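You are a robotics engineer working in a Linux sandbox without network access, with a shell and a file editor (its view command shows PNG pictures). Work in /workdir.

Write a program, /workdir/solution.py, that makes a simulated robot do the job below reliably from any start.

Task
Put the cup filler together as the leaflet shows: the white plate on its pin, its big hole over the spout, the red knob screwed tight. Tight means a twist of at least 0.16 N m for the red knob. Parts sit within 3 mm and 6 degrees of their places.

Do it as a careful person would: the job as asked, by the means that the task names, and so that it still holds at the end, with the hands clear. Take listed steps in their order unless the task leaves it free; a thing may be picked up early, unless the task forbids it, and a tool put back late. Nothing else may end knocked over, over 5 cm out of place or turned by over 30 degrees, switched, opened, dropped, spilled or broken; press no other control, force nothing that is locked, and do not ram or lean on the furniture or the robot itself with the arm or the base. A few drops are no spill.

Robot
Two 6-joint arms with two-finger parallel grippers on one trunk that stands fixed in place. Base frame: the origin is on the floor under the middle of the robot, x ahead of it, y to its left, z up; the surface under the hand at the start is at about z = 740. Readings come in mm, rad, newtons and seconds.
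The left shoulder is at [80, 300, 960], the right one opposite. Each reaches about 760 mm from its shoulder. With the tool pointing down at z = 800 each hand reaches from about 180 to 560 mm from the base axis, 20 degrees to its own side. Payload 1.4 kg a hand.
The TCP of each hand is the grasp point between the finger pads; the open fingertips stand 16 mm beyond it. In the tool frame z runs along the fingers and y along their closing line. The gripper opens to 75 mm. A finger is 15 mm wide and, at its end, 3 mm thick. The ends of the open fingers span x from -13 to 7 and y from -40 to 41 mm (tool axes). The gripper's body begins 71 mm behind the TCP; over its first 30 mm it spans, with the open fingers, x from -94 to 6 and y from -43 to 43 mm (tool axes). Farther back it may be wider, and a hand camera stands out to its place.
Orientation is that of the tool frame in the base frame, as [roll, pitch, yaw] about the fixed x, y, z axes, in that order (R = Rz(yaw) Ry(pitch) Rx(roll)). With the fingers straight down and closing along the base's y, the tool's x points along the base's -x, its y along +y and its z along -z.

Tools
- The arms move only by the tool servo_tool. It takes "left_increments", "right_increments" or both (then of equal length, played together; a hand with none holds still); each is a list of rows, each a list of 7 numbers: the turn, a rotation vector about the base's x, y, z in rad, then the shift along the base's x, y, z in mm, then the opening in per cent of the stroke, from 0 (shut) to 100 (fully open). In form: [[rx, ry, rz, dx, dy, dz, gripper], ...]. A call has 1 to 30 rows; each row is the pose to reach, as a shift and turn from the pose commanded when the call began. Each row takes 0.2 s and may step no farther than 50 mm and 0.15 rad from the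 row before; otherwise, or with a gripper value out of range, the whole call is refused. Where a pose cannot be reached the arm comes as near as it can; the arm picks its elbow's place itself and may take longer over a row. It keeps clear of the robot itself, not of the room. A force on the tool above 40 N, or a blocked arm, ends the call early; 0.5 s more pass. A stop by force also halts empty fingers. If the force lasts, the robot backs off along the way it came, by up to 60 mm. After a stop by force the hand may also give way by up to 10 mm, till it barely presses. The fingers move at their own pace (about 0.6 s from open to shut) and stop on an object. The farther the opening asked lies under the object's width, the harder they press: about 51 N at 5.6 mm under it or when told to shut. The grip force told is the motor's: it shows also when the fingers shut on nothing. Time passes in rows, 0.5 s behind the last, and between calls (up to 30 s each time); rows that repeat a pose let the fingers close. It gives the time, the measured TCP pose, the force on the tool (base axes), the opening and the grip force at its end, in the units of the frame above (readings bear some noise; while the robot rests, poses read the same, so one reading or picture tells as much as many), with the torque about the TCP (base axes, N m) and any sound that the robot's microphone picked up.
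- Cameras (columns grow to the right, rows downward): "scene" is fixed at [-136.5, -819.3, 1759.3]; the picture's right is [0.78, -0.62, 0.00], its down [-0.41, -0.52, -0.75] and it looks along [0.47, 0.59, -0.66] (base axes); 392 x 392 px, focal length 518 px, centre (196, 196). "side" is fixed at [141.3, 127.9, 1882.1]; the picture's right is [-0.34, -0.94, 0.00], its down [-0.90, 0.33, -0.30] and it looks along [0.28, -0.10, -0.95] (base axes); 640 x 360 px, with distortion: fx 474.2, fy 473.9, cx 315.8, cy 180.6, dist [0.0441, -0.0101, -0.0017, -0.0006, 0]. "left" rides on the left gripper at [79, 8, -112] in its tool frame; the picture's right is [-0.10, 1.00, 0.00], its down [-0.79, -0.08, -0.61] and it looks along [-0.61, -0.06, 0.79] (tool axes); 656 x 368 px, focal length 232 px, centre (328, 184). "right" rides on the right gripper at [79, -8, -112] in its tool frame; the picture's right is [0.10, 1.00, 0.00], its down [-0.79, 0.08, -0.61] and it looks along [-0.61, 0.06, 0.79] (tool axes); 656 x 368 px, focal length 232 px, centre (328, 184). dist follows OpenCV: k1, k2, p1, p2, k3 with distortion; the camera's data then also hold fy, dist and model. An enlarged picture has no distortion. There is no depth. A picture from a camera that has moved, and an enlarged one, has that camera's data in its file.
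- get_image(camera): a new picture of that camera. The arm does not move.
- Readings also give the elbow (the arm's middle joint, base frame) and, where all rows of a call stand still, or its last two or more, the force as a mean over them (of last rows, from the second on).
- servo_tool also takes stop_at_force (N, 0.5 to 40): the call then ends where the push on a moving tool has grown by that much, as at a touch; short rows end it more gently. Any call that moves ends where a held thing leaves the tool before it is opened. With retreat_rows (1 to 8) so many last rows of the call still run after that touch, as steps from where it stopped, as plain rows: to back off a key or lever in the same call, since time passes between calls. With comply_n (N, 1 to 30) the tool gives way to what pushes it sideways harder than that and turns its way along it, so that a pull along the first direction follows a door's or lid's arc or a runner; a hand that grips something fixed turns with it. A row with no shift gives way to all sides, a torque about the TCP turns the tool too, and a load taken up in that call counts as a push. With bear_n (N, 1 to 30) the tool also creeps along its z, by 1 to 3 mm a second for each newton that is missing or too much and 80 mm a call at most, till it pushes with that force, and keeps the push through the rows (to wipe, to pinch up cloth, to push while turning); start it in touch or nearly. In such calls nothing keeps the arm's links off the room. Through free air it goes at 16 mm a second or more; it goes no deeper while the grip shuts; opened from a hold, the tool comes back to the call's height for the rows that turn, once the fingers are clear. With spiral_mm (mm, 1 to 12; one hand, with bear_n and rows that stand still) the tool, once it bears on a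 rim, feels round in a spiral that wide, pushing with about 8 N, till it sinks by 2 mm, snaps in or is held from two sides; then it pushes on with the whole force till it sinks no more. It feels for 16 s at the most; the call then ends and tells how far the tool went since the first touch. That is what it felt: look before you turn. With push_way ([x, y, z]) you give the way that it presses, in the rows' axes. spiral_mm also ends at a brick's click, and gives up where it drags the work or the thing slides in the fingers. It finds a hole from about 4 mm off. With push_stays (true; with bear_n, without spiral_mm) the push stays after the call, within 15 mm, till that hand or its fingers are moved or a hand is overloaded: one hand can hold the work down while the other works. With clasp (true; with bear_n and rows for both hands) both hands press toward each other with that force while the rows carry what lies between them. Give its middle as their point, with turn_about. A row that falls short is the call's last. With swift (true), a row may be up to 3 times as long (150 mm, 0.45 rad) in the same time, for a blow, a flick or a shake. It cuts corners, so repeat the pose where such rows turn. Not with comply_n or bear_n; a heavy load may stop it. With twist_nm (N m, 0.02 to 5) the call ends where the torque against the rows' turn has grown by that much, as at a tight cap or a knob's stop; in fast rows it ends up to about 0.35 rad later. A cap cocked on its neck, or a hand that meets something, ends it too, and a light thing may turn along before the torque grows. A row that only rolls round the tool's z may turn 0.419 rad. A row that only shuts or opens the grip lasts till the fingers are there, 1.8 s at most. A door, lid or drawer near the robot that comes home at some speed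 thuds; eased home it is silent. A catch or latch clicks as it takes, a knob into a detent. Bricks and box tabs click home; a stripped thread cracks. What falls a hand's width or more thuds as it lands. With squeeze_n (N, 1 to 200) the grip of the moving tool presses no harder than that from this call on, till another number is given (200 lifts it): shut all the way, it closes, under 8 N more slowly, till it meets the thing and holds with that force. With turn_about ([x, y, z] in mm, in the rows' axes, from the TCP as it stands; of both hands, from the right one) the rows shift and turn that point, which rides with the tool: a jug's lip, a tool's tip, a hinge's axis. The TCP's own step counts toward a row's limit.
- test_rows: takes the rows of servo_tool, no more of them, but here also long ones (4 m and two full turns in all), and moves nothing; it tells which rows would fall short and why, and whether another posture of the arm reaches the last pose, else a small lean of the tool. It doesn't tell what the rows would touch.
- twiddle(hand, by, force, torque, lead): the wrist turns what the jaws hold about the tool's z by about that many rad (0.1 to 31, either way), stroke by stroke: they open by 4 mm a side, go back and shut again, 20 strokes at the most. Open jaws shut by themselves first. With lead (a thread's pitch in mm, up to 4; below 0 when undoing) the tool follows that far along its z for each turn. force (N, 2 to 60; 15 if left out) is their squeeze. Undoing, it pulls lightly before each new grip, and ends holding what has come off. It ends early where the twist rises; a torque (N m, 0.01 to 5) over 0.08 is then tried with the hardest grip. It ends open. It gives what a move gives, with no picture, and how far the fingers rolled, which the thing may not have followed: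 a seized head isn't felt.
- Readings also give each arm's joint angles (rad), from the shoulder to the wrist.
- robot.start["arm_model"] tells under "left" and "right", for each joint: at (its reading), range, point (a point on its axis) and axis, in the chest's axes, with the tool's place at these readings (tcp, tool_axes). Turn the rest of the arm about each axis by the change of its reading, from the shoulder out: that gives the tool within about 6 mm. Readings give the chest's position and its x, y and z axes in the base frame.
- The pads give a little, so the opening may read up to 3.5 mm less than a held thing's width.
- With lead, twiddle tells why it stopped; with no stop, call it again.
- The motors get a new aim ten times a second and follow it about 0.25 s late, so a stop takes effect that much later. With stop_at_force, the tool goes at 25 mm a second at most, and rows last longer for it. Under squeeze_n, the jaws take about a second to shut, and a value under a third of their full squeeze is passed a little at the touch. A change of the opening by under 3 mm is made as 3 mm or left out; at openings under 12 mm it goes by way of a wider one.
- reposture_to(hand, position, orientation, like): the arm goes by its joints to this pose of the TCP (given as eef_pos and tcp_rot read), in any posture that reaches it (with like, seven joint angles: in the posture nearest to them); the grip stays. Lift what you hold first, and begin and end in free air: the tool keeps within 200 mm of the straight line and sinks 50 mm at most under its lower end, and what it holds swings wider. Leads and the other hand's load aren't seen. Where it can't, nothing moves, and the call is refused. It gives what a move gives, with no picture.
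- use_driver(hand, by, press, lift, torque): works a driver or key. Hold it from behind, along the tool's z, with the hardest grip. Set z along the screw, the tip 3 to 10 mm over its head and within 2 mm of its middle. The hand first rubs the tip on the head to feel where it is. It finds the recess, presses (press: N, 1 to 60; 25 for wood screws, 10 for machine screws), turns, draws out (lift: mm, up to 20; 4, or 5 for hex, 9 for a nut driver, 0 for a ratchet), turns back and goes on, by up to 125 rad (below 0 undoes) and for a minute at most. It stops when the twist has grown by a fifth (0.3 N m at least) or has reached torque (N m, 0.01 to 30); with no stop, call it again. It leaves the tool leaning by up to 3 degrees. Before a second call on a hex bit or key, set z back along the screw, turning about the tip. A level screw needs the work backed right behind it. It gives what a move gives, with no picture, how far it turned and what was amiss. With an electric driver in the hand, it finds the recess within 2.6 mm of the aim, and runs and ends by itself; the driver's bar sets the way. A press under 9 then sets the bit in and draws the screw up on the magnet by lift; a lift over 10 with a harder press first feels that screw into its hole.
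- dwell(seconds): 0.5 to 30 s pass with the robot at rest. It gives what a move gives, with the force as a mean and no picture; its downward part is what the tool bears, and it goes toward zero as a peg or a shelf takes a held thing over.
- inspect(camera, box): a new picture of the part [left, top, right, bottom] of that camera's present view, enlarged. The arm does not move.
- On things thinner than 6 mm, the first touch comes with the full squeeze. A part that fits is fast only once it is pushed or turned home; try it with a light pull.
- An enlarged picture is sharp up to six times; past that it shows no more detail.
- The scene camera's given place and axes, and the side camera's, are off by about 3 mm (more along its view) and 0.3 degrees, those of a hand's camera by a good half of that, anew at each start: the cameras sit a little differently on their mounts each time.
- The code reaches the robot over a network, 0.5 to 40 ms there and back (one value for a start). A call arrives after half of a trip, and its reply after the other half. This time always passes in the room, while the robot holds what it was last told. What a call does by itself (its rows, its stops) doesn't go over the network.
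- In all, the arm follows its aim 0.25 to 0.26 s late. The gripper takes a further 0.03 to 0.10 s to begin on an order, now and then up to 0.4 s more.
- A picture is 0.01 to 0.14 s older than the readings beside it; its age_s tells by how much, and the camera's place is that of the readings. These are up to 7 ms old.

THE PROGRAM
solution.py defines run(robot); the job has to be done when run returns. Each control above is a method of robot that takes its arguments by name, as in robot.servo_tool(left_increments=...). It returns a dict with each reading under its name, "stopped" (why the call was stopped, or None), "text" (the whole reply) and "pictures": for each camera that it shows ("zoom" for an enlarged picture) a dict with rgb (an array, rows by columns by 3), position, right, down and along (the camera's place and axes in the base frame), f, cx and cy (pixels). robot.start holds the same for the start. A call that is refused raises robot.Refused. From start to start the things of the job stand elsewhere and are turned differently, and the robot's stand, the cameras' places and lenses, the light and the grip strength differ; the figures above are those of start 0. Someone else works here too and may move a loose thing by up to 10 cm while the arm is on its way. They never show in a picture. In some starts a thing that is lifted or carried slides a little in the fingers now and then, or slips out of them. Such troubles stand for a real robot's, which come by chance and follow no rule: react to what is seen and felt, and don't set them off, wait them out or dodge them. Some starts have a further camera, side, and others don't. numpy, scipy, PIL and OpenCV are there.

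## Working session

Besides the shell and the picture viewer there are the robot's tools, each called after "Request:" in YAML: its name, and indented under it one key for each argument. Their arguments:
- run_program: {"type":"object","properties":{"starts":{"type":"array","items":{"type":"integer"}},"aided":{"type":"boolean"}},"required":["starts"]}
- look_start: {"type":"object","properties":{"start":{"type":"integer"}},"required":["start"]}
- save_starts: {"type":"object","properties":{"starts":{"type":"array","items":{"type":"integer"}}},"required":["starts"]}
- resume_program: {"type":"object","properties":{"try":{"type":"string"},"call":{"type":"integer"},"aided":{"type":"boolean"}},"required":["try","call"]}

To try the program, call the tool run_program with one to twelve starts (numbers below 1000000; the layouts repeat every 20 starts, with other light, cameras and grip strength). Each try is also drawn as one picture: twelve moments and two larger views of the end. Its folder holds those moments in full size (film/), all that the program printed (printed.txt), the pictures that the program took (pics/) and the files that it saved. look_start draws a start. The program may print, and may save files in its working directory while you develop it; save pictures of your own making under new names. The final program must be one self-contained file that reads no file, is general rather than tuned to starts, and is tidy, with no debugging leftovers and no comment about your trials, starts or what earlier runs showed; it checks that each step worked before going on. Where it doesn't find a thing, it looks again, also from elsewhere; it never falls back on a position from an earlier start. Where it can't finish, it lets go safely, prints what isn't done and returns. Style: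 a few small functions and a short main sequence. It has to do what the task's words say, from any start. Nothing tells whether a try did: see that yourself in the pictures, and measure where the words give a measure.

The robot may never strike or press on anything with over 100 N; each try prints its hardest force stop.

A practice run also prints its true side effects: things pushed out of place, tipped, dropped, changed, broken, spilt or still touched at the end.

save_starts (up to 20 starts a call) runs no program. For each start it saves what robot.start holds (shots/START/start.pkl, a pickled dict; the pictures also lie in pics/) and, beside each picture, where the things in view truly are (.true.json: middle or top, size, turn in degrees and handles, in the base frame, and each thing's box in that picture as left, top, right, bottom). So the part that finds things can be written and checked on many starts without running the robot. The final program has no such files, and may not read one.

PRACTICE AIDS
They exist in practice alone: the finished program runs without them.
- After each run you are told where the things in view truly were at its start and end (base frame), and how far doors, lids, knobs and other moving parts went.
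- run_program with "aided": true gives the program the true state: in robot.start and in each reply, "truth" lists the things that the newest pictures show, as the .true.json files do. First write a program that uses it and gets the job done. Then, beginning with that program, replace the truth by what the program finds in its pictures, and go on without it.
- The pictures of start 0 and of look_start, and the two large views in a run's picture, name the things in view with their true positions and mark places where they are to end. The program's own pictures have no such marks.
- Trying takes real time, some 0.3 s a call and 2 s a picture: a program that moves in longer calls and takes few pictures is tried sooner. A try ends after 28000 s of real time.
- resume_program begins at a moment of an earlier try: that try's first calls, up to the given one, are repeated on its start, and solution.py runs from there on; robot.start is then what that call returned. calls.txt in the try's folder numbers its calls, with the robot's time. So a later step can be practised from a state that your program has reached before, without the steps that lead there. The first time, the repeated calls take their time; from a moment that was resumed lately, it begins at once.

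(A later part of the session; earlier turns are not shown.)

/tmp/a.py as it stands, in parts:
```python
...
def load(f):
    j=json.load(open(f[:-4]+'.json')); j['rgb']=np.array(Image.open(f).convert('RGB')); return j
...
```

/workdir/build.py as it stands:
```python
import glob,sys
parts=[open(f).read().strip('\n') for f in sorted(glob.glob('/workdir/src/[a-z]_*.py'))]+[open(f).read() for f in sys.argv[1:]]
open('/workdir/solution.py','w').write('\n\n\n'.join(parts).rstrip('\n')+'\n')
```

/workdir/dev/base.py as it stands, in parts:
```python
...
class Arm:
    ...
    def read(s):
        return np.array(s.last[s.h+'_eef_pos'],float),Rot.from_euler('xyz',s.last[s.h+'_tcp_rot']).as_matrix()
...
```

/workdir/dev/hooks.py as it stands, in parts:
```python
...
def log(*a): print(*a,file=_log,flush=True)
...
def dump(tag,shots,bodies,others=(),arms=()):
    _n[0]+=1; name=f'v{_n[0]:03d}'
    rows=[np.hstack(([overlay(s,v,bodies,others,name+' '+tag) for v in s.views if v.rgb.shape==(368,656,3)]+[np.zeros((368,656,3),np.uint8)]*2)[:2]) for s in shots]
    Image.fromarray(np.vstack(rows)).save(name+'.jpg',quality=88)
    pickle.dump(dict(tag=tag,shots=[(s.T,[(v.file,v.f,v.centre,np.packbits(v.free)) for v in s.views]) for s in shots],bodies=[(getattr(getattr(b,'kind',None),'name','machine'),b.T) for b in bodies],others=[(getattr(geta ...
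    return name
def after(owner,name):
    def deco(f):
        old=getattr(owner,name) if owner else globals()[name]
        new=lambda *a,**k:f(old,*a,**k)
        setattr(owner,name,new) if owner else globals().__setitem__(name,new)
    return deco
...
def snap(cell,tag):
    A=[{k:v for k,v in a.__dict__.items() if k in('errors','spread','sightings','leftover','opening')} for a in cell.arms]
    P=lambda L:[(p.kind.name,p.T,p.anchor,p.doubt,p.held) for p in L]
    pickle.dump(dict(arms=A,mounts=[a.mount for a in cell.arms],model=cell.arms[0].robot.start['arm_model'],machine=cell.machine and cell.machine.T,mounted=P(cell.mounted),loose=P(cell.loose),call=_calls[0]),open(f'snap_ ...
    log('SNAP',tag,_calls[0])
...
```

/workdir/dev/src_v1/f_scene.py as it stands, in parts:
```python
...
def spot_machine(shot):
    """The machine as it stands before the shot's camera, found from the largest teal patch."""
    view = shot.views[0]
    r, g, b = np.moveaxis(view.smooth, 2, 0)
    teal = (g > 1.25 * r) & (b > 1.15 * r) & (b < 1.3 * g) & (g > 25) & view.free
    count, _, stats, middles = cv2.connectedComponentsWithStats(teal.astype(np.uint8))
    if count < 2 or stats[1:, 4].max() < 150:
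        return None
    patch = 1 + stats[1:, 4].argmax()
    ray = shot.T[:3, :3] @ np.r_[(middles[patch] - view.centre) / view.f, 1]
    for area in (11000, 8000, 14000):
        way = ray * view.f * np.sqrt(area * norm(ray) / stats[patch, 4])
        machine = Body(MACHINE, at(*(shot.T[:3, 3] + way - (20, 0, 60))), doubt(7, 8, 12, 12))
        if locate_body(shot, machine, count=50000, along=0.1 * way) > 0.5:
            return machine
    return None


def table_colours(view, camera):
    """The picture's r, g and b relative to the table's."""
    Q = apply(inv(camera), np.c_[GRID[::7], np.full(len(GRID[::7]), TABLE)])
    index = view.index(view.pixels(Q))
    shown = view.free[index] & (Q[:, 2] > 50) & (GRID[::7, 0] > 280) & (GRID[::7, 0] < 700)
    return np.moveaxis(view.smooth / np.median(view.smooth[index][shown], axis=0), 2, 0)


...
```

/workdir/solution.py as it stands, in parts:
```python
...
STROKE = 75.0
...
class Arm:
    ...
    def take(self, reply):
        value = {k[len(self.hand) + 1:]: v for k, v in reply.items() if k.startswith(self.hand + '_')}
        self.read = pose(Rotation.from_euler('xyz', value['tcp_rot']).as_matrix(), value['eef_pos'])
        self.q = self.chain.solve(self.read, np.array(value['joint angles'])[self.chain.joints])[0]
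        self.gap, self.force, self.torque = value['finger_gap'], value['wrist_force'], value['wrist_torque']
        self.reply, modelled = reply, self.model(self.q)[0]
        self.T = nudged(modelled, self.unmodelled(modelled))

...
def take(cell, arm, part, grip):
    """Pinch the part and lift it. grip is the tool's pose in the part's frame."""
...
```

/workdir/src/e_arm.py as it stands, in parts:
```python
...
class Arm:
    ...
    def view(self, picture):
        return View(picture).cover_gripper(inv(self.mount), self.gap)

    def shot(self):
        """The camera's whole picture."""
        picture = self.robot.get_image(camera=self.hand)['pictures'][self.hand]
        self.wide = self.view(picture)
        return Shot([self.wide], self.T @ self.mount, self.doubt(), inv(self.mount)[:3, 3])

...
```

```bash
cd /workdir && cat dev/ed.py; python3 - <<'E'
import sys; sys.path.insert(0,'dev')
from ed import *
s=open('src/f_scene.py').read()
s=s.replace("""    r, g, b = np.moveaxis(view.smooth, 2, 0)
    teal = (g > 1.25 * r) & (b > 1.15 * r) & (b < 1.3 * g) & (g > 25) & view.free
""","""    r, g, b = table_colours(view, shot.T)
    teal = (g > 1.32 * r) & (b > g) & (b < 1.35 * g) & (g > 0.15) & view.free
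""")
open('src/f_scene.py','w').write(s)
E
grep -n -B22 -A8 'TROUBLE cup 446' runs/021_start110/log.txt | cut -c1-330; grep -n '^survey\|^plan' runs/021_start110/log.txt | tail -12 | cut -c1-300
```

```text
def sub(f,a,b,n=1):
    f='/workdir/'+f; s=open(f).read(); assert a in s,(f,a); assert n==0 or s.count(a)==n,(f,a,s.count(a)); open(f,'w').write(s.replace(a,b))
def between(f,a,b,new):
    f='/workdir/'+f; s=open(f).read(); i=s.index(a); j=s.index(b,i) if b else len(s); open(f,'w').write(s[:i]+new+s[j:])
224-    #412 r n3 by w[0.1 0.  0.3] d[-0.4  0.4  0.4] at [543.   0. 917.] lag [ 0.7 -0.9  0.6] F[-2.3, -1.4, -1.5] M[0.02, -0.01, -0.03] gap 45.2 el 1.10   
225-  watch v080 m0.81/338 cams ['0.81', '0.80'] OFF w[-0.1  0.  -0. ] d[ 0.5 -0.4 25.5] | arm w[ 0.  -0.1  0.1] d[-0.4  0.8  0.2] slip w[ 0. -0.  0.] d[0. 0. 0.] obs 0.1 1.0s
226-    #417 r n6 by w[0.1 0.1 0.1] d[ -0.5   0.3 -10.5] at [542.   1. 906.] lag [-0.5 -0.  -0.6] F[3.4, 2.1, -0.3] M[-0.03, 0.03, -0.06] gap 45.2 el 1.14   
227-  watch v081 m0.84/247 cams ['0.83', '0.81'] OFF w[-0.1  0.2 -0. ] d[-0.3 -0.7 13.8] | arm w[-0.   0.1 -0.1] d[ 0.3 -0.5 -0.7] slip w[0.1 0.1 0. ] d[-0.1  0.   0. ] obs 0.1 0.9s
228-    #422 r n7 by w[ 0.  -0.3  0.9] d[  0.9   1.  -13.5] at [542.   2. 892.] lag [-0.6 -0.2  0.4] F[1.7, 2.1, 0.2] M[-0.01, -0.01, -0.01] gap 45.2 el 1.18   
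229-  watch v082 m0.87/204 cams ['0.81', '0.81'] OFF w[ 0.   0.1 -0. ] d[0.4 0.8 1.2] | arm w[-0.  -0.   0.1] d[-0.2  0.6  0.6] slip w[ 0. -0. -0.] d[ 0.1  0.  -0. ] obs 0.2 0.9s
230-    #427 r n3 by w[0. 0. 0.] d[0. 0. 0.] at [543.   2. 894.] lag [1.1 0.1 1.5] F[-2.3, -2.0, -1.6] M[-0.04, -0.04, -0.01] gap 55.1 el 1.18   
231-    #428 r n6 by w[ 0. -0.  0.] d[-0.2 -0.1 45. ] at [543.   5. 938.] lag [ 0.2  2.2 -0.7] F[-3.6, -1.9, -0.6] M[0.0, -0.05, 0.04] gap 55.1 el 1.01   
232-  confirm v083 True m0.93/410 cams ['0.81', '0.83']
233-SNAP 432 432
234-plan cup [ 359.7 -202.2] cost 43 right lean 30 head 15 15 2.6s
235-    #433 l n18 by w[24.3 23.8 44.9] d[-168.4  154.9  -16.7] at [300. 289. 982.] lag [ 0.3 -1.  -0.6] F[1.2, -0.5, 1.0] M[0.01, 0.02, -0.02] gap 55.1 el 1.93   
236-    #434 r n18 by w[  0.7   0.9 -23.9] d[-192.  -206.  -116.1] at [ 356. -203.  826.] lag [-0.4 -0.4 -2.6] F[-0.5, 0.2, 1.2] M[0.0, 0.03, 0.03] gap 64.2 el 2.63   
237-  relook v084 True 0.86/270 part w[-0.  0. -0.] d[-0.2  3.6  0. ] arm w[ 0.5 -0.3  0. ] d[ 0.   0.  -4.6]
238-    #437 r n4 by w[-0.1  0.2 -0.2] d[  0.4   4.3 -19.2] at [ 357. -200.  802.] lag [ 0.9 -0.7  0.2] F[-0.2, -1.9, 0.7] M[0.05, 0.01, 0.03] gap 64.2 el 2.66   
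239-  relook v085 True 0.85/274 part w[ 0. -0. -0.] d[-0.6  1.7 -0.1] arm w[ 0.1 -0.1  0. ] d[0.  0.  0.7]
240-    #440 r n5 by w[-0.2  0.3 -0.2] d[ -1.4   2.5 -22.2] at [ 354. -199.  780.] lag [-1.6 -1.  -0.1] F[-0.1, -0.7, 1.3] M[0.03, 0.0, 0.04] gap 64.2 el 2.68   
241-  relook v086 True 0.86/278 part w[-0.  0.  0.] d[-0.5 -0.1 -0. ] arm w[ 0.  -0.2  0. ] d[0.  0.  1.1]
242-    #443 r n3 by w[0. 0. 0.] d[0. 0. 0.] at [ 354. -199.  781.] lag [ 0.1 -0.1  0.1] F[0.3, -0.7, 0.0] M[-0.01, -0.04, 0.02] gap 44.5 el 2.69   
243-    #444 r n5 by w[ 0. -0.  0.] d[-0.1 -0.  24.1] at [ 353. -200.  806.] lag [-1.1 -0.6  0.1] F[0.3, 0.4, -1.3] M[-0.01, -0.01, 0.0] gap 44.5 el 2.65   
244-    #445 l n16 by w[-24.2 -23.5 -45.2] d[ 119.7 -105.8   14.1] at [423. 189. 998.] lag [-0.3  0.4 -0.7] F[-1.5, -0.1, -0.4] M[0.02, 0.02, -0.01] gap 55.1 el 1.78   
245-    #446 r n22 by w[2.5 0.4 0.1] d[143.8 249.4 125.6] at [428. -63. 841.] lag [ -65.8 -111.6  -89.2] F[-1.4, -1.3, -1.5] M[0.06, -0.02, 0.07] gap 0.0 el 2.01  stopped in row 10 (right hand): the held thing left the tool; the commanded pose is now the measured one 
246:TROUBLE cup 446 the cup is not in the fingers
247-    #447 r n3 by w[0. 0. 0.] d[0. 0. 0.] at [429. -63. 841.] lag [ 0.3 -0.4  0.1] F[0.5, 0.1, -0.6] M[-0.02, 0.01, -0.01] gap 55.9 el 2.01   
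248-    #448 r n6 by w[ 0.1 -0.1  0. ] d[-0.3 -0.2 44. ] at [428. -64. 884.] lag [-0.9 -0.5 -1.5] F[0.1, 0.4, -1.4] M[-0.04, 0.0, 0.04] gap 55.9 el 1.93   
249-    #449 l n14 by w[ 6.5  5.8 38.8] d[-142.4    0.4   34.8] at [ 281.  185. 1029.] lag [ 0.4 -0.2 -0.5] F[0.7, -0.5, 0.4] M[0.0, -0.02, -0.03] gap 55.1 el 2.05   
250-    #451 l n11 by w[11.4 22.3  7.6] d[ 25.1 108.3 -45.7] at [299. 290. 984.] lag [-0.9 -0.3  1.4] F[0.4, -0.2, 0.7] M[-0.02, 0.04, 0.0] gap 55.1 el 1.90   
251-    #452 r n13 by w[ 0.1 -4.2 12.2] d[-151.7 -115.6  138. ] at [ 283. -182. 1030.] lag [3.2 1.6 1.3] F[-1.0, -0.2, -0.4] M[-0.01, -0.03, -0.01] gap 55.9 el 2.12   
252-    #454 r n10 by w[-10.6  20.7  -8.5] d[  16.8 -108.6  -55.1] at [ 296. -290.  984.] lag [-3.3 -0.1  0.9] F[0.1, -0.4, 0.1] M[-0.01, 0.04, 0.0] gap 55.9 el 2.08   
253-    #455 l n15 by w[ -4.3 -19.8  27.6] d[ 118.2 -160.3  -25.1] at [422. 143. 957.] lag [0.3 1.6 0.1] F[0.2, 0.6, 1.6] M[-0.01, 0.02, -0.01] gap 55.1 el 1.68   
254-    #457 l n15 by w[  4.4  18.8 -27.5] d[-119.5  156.6   22.6] at [298. 290. 983.] lag [-1.1 -0.3 -0.3] F[-3.0, -0.3, -0.5] M[0.0, 0.0, -0.01] gap 55.1 el 1.93   
143:plan cup [ 359.7 -202.2] cost 72 right lean 45 head 68 22 3.9s
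170:plan cup [ 626.7 -357.6] cost 107 right lean 40 head 52 53 4.3s
171:plan cup [ 445.2 -304.6] cost 107 right lean 40 head 52 52 3.7s
172:plan cup [ 359.7 -202.2] cost 107 right lean 40 head 68 52 3.8s
202:plan cup [ 445.2 -304.6] cost 44 right lean 30 head 38 37 2.1s
203:plan cup [ 359.7 -202.2] cost 44 right lean 30 head 38 37 2.4s
234:plan cup [ 359.7 -202.2] cost 43 right lean 30 head 15 15 2.6s
281:survey 14s [542.7  51.9] [('bridge', 449.0, 463.0, 0.9), ('hopper', 793.0, -221.0, 0.6), ('knob', 348.0, 288.0, 0.86)]
316:survey 14s [542.7  51.9] [('bridge', 448.0, 463.0, 0.92), ('knob', 348.0, 288.0, 0.87), ('hopper', 783.0, -219.0, 0.59)]
351:survey 13s [542.7  51.9] [('bridge', 449.0, 464.0, 0.92), ('knob', 348.0, 288.0, 0.86), ('hopper', 782.0, -218.0, 0.58)]
386:survey 13s [542.7  51.9] [('bridge', 449.0, 463.0, 0.91), ('knob', 348.0, 288.0, 0.86), ('hopper', 783.0, -219.0, 0.58)]
421:survey 13s [542.7  51.9] [('bridge', 446.0, 464.0, 0.87), ('knob', 341.0, 289.0, 0.87), ('hopper', 783.0, -218.0, 0.58)]
```

View /workdir/runs/021_start110/film.png

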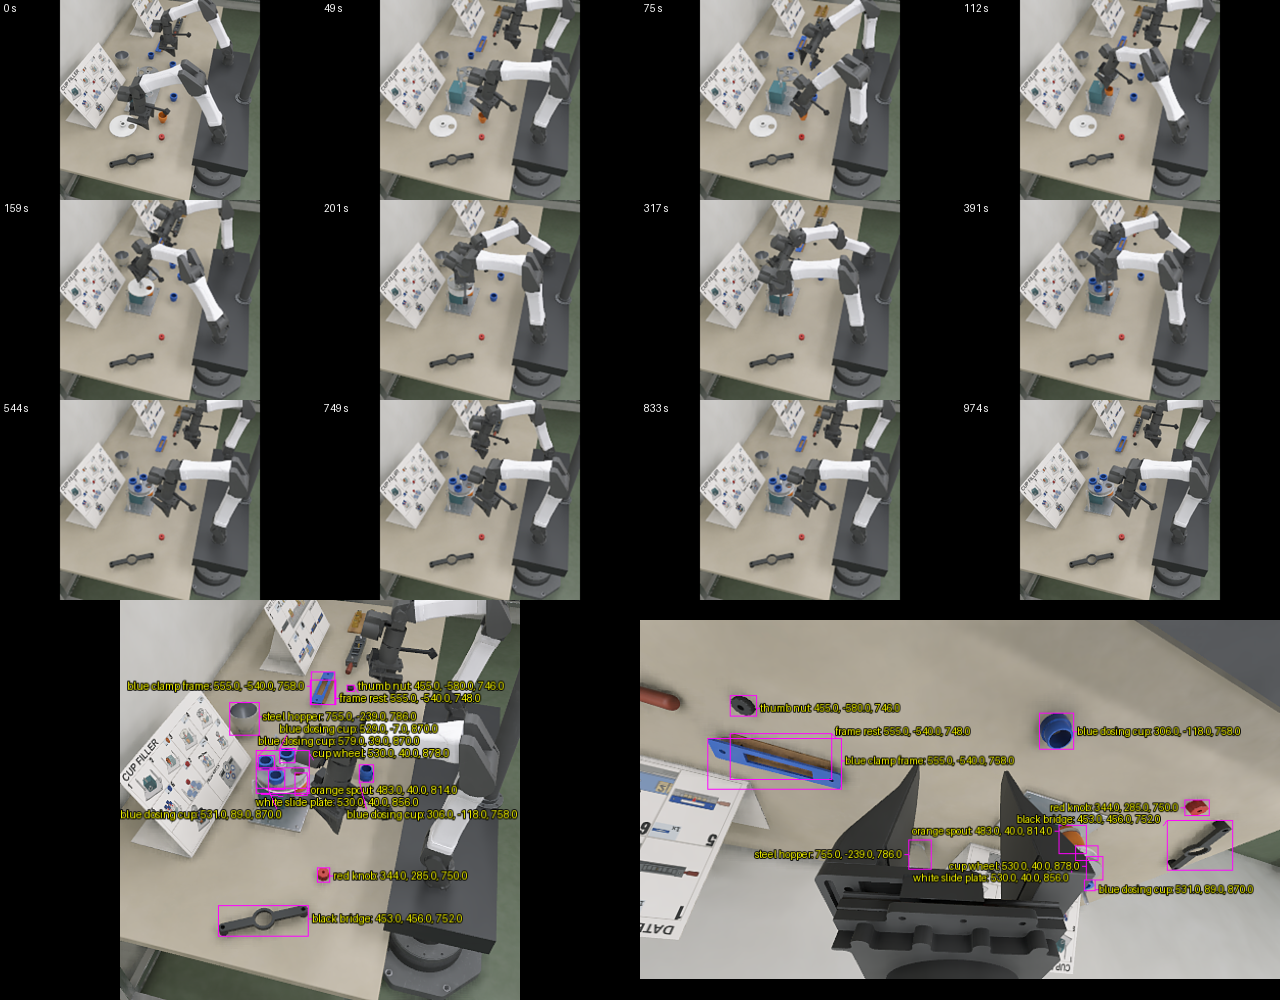

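```bash
cd /workdir && for f in $(grep -l 'left the tool' runs/*/log.txt); do echo "== $f"; grep -B4 'left the tool' $f | grep '^    #' | cut -c1-250 | sed 's/lag.*gap/gap/'; grep -A80 'left the tool' $f | grep -m1 '^survey' | cut -c1-330;  grep -B30 'left the tool' $f | grep '^plan' | tail -1; done
```

```text
== runs/012_start0/log.txt
    #90 l n5 by w[ 0.1 -0.  -0.1] d[  0.6  -1.8 -20.5] at [594. 276. 766.] gap 50.7   
    #93 l n3 by w[0. 0. 0.] d[0. 0. 0.] at [593. 277. 766.] gap 31.1   
    #94 l n5 by w[ 0. -0.  0.] d[-0.   0.2 30. ] at [592. 277. 792.] gap 0.0  stopped in row 5 (left hand): the held thing left the tool; the commanded pose is now the measured one ['stoppe
    #144 l n3 by w[0. 0. 0.] d[0. 0. 0.] at [592. 279. 765.] gap 31.4   
    #145 l n5 by w[ 0. -0.  0.] d[-0.   0.3 29.9] at [589. 279. 791.] gap 31.4   
    #146 r n3 by w[-0.  0.  0.] d[-2.1 -0.5 45.3] at [ 300. -290. 1027.] gap 75.0   
    #147 r n13 by w[ 15.7 -27.8  47.5] d[167.7 188.4  27.5] at [ 464. -102. 1028.] gap 75.0   
    #148 l n8 by w[-0.2 -0.1 -0. ] d[  0.2   1.5 169.7] at [591. 280. 884.] gap 0.0  stopped in row 4 (left hand): the held thing left the tool; the commanded pose is now the measured one [
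survey 10s [534.9  36. ] [('wheel', 572.0, -197.0, 0.89), ('bridge', 539.0, 448.0, 0.86), ('plate', 592.0, 279.0, 0.81), ('hopper', 635.0, -353.0, 0.67), ('cup', 447.0, -198.0, 0.88), ('cup', 523.0, -340.0, 0.86), ('cup', 437.0, -99.0, 0.86), ('knob', 352.0, 166.0, 0.86), ('cup', 440.0, -327.0, 0.83)]
plan plate [591.7 278.7] cost 0 left lean 25 head -15 -21 0.3s
== runs/012_start6/log.txt
    #485 r n5 by w[ 0. -0. -0.] d[-0.2 -0.1 30.1] at [ 644. -322.  857.] gap 2.4   
    #486 l n3 by w[-0.  0. -0.] d[ 0.  -0.  46.8] at [ 298.  291. 1029.] gap 64.8   
    #487 l n13 by w[-23.8 -27.3 -45.1] d[ 215.9 -120.8    5. ] at [ 515.  170. 1029.] gap 64.8   
    #488 r n8 by w[ 0.3 -0.   0. ] d[ -1.4  -0.5 172.4] at [ 643. -321. 1026.] gap 2.4   
    #489 r n18 by w[ 0.1 -1.8  0.2] d[-71.6 395.8   5.2] at [ 584.   28. 1035.] gap 0.0  stopped in row 16 (right hand): the held thing left the tool; the commanded pose is now the measure
survey 5s [538.2  31.8] [('knob', 447.0, 302.0, 0.77), ('hopper', 768.0, 95.0, 0.65)]
plan hopper [ 663.1 -364.6] cost 52 right lean 60 head 15 15 1.0s
== runs/018_start11/log.txt
    #79 l n3 by w[0. 0. 0.] d[0. 0. 0.] at [598. 257. 766.] gap 31.2 el 1.49   
    #80 l n5 by w[ 0. -0. -0.] d[-0.1  0.1 25. ] at [597. 256. 787.] gap 31.2 el 1.46   
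    #81 r n19 by w[ 24.8 -26.2  43.9] d[171.  186.9  45.6] at [ 469. -102. 1028.] gap 75.2 el 1.40   
    #82 l n21 by w[-1.3 -0.9 -1.5] d[ -60.5 -220.5  157.8] at [597. 257. 877.] gap 0.0 el 1.32  stopped in row 4 (left hand): the held thing left the tool; the commanded pose is now the 
survey 19s [541.   36.3] [('wheel', 588.0, -170.0, 0.92), ('plate', 595.0, 253.0, 0.89), ('bridge', 485.0, 421.0, 0.84), ('hopper', 701.0, -353.0, 0.75), ('cup', 374.0, -46.0, 0.9), ('cup', 536.0, -338.0, 0.86), ('cup', 336.0, -191.0, 0.85), ('cup', 409.0, -289.0, 0.85), ('knob', 401.0, 307.0, 0.86)]
plan plate [600.9 254. ] cost 8 left lean 30 head -15 -17 1.1s
== runs/018_start8/log.txt
    #156 r n3 by w[ 0.2 -0.3  0.4] d[-0.1  1.8 -0.2] at [ 561. -204.  764.] gap 49.0 el 1.77   
    #159 r n3 by w[0. 0. 0.] d[0. 0. 0.] at [ 561. -203.  764.] gap 29.2 el 1.77   
    #160 r n5 by w[ 0. -0.  0.] d[ 0.  -0.  24.9] at [ 560. -204.  789.] gap 0.0 el 1.76  stopped in row 5 (right hand): the held thing left the tool; the commanded pose is now the measured o
survey 12s [541.5  38.2] [('wheel', 560.0, -204.0, 0.92), ('hopper', 667.0, -382.0, 0.79), ('bridge', 582.0, 426.0, 0.84), ('cup', 342.0, -74.0, 0.91), ('cup', 350.0, -163.0, 0.9), ('cup', 560.0, -351.0, 0.89), ('cup', 418.0, -307.0, 0.88), ('knob', 587.0, 255.0, 0.87)]
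plan wheel [ 566.9 -202.8] cost 23 right lean 40 head 15 20 2.9s
== runs/020_start30/log.txt
    #643 l n3 by w[0. 0. 0.] d[0. 0. 0.] at [549.  49. 913.] gap 41.8 el 1.13   
    #644 l n5 by w[-0.3  0.6 14.2] d[-2.2  0.1 -3.1] at [546.  49. 910.] gap 41.8 el 0.95   
    #645 l n3 by w[0. 0. 0.] d[0. 0. 0.] at [547.  48. 910.] gap 31.0 el 0.96 {'squeeze_n': 14}  
    #646 l n18 by w[  3.8   2.2 -89.8] d[-1.4  3.  -4.3] at [558.  42. 920.] gap 11.7 el 1.20  stopped in row 14 (left hand): the held thing left the tool; the commanded pose is now the 
== runs/020_start44/log.txt
    #600 l n3 by w[0. 0. 0.] d[0. 0. 0.] at [520. 455. 768.] gap 54.8 el 1.87   
    #601 l n5 by w[-0. -0. -0.] d[-0.1  0.1 24.9] at [519. 454. 789.] gap 54.8 el 1.85   
    #602 r n20 by w[ 26.8 -25.8  43. ] d[197.2 184.3  52.7] at [ 500. -108. 1031.] gap 55.6 el 0.97   
    #603 l n30 by w[ -1.7  -0.9 -81.7] d[  60.9 -365.   161.6] at [537. 315. 793.] gap 0.0 el 1.94  stopped in row 10 (left hand): the held thing left the tool; the commanded pose is n
survey 7s [525.9  33.4] [('bridge', 539.0, 353.0, 0.87), ('hopper', 655.0, -361.0, 0.64)]
plan bridge [529.9 460.4] cost 150 left lean 40 head 45 -47 2.4s
== runs/021_start110/log.txt
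    #443 r n3 by w[0. 0. 0.] d[0. 0. 0.] at [ 354. -199.  781.] gap 44.5 el 2.69   
    #444 r n5 by w[ 0. -0.  0.] d[-0.1 -0.  24.1] at [ 353. -200.  806.] gap 44.5 el 2.65   
    #445 l n16 by w[-24.2 -23.5 -45.2] d[ 119.7 -105.8   14.1] at [423. 189. 998.] gap 55.1 el 1.78   
    #446 r n22 by w[2.5 0.4 0.1] d[143.8 249.4 125.6] at [428. -63. 841.] gap 0.0 el 2.01  stopped in row 10 (right hand): the held thing left the tool; the commanded pose is now the
survey 14s [542.7  51.9] [('bridge', 449.0, 463.0, 0.9), ('hopper', 793.0, -221.0, 0.6), ('knob', 348.0, 288.0, 0.86)]
plan cup [ 359.7 -202.2] cost 43 right lean 30 head 15 15 2.6s
== runs/021_start111/log.txt
    #87 l n3 by w[-0.1 -0.1  0.1] d[0.2 0.2 1.6] at [600. 251. 765.] gap 51.4 el 1.46   
    #88 l n3 by w[0. 0. 0.] d[0. 0. 0.] at [600. 252. 765.] gap 30.8 el 1.46   
    #89 l n5 by w[ 0. -0.  0.] d[-0.1  0.2 25. ] at [597. 252. 789.] gap 30.8 el 1.46   
    #90 r n19 by w[ 25.3 -25.8  44. ] d[167.9 183.8  43.7] at [ 468. -103. 1029.] gap 74.9 el 1.41   
    #91 l n21 by w[-1.3 -0.3 -1.5] d[ -58.  -219.   153.9] at [602. 252. 892.] gap 0.0 el 1.24  stopped in row 5 (left hand): the held thing left the tool; the commanded pose is now the me
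survey 13s [540.7  35. ] [('wheel', 588.0, -171.0, 0.93), ('hopper', 698.0, -355.0, 0.81), ('plate', 593.0, 249.0, 0.8), ('bridge', 479.0, 415.0, 0.89), ('cup', 374.0, -48.0, 0.91), ('cup', 532.0, -339.0, 0.89), ('cup', 342.0, -191.0, 0.87), ('cup', 406.0, -287.0, 0.87), ('knob', 400.0, 309.0, 0.8)]
plan plate [601.3 252.7] cost 8 left lean 30 head -15 -17 0.8s
```

```bash
cd /workdir && cat > dev/drop.py <<'E'
_D=dict(rng=None,done=set(),shots=[],truth={},site=None)
FIRST=[0,0,1,2,3,4,6,7,7,8,9,9]
@after(None,'carry')
def _(old,c,arm,*a):
    if _D['rng'] is None:
        _D['rng']=np.random.default_rng(int(arm.robot.start['pictures']['left']['rgb'].sum())+globals().get('SALT',0)); _D['first']=globals().get('I0',_D['rng'].choice(FIRST))
    i=len(c.mounted)
    if i>=_D['first'] and i not in _D['done'] and len(_D['done'])<globals().get('MOST',99): _D['done'].add(i); arm.drop_at=_D['rng'].uniform(*globals().get('WHEN',(.1,.85)))
    return old(c,arm,*a)
@after(Arm,'play')
def _(old,s,tws,**k):
    if getattr(s,'drop_at',None) and s.load:
        n=int((len(tws)-2)*s.drop_at); s.opening=min(s.gap+28,75)
        rows=[[*map(float,t),0 if i<n else 100*s.opening/STROKE] for i,t in enumerate(tws)][:n+3]
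        s.take(s.robot.servo_tool(**{s.hand+'_increments':rows})); s.drop_at=None
        _D['site']=s.T@s.load.held
        log('DROP',s.load.kind.name,_calls[0],_D['site'][:3,3]); return 'dropped'
    return old(s,tws,**k)
@after(Cell,'locate')
def _(old,c,arm):
    shot=old(c,arm)
    if shot: v=shot.views[0]; _D['shots'].append((shot.T,v.rgb,np.packbits(v.free),v.f,v.centre,shot.doubt,shot.match))
    return shot
@after(Cell,'survey')
def _(old,c,*a,**k):
    _D['shots']=[]
    try: return old(c,*a,**k)
    finally:
        if _D['site'] is not None:
            tag=f's{_calls[0]}'; snap(c,tag); truth=c.arms[0].robot.r.get_image(camera='scene').get('truth'); _calls[0]+=1
            pickle.dump(dict(shots=_D['shots'],site=_D['site'],truth=truth),open(f'survey_{tag}.pkl','wb'))
E
cat > /tmp/x.py <<'E'
@after(None,'persist')
def _(old,c,kind): return old(c,kind,2)
E
python3 build.py dev/hooks.py dev/drop.py /tmp/x.py && python3 -m py_compile solution.py
```

```text
(no output)
```

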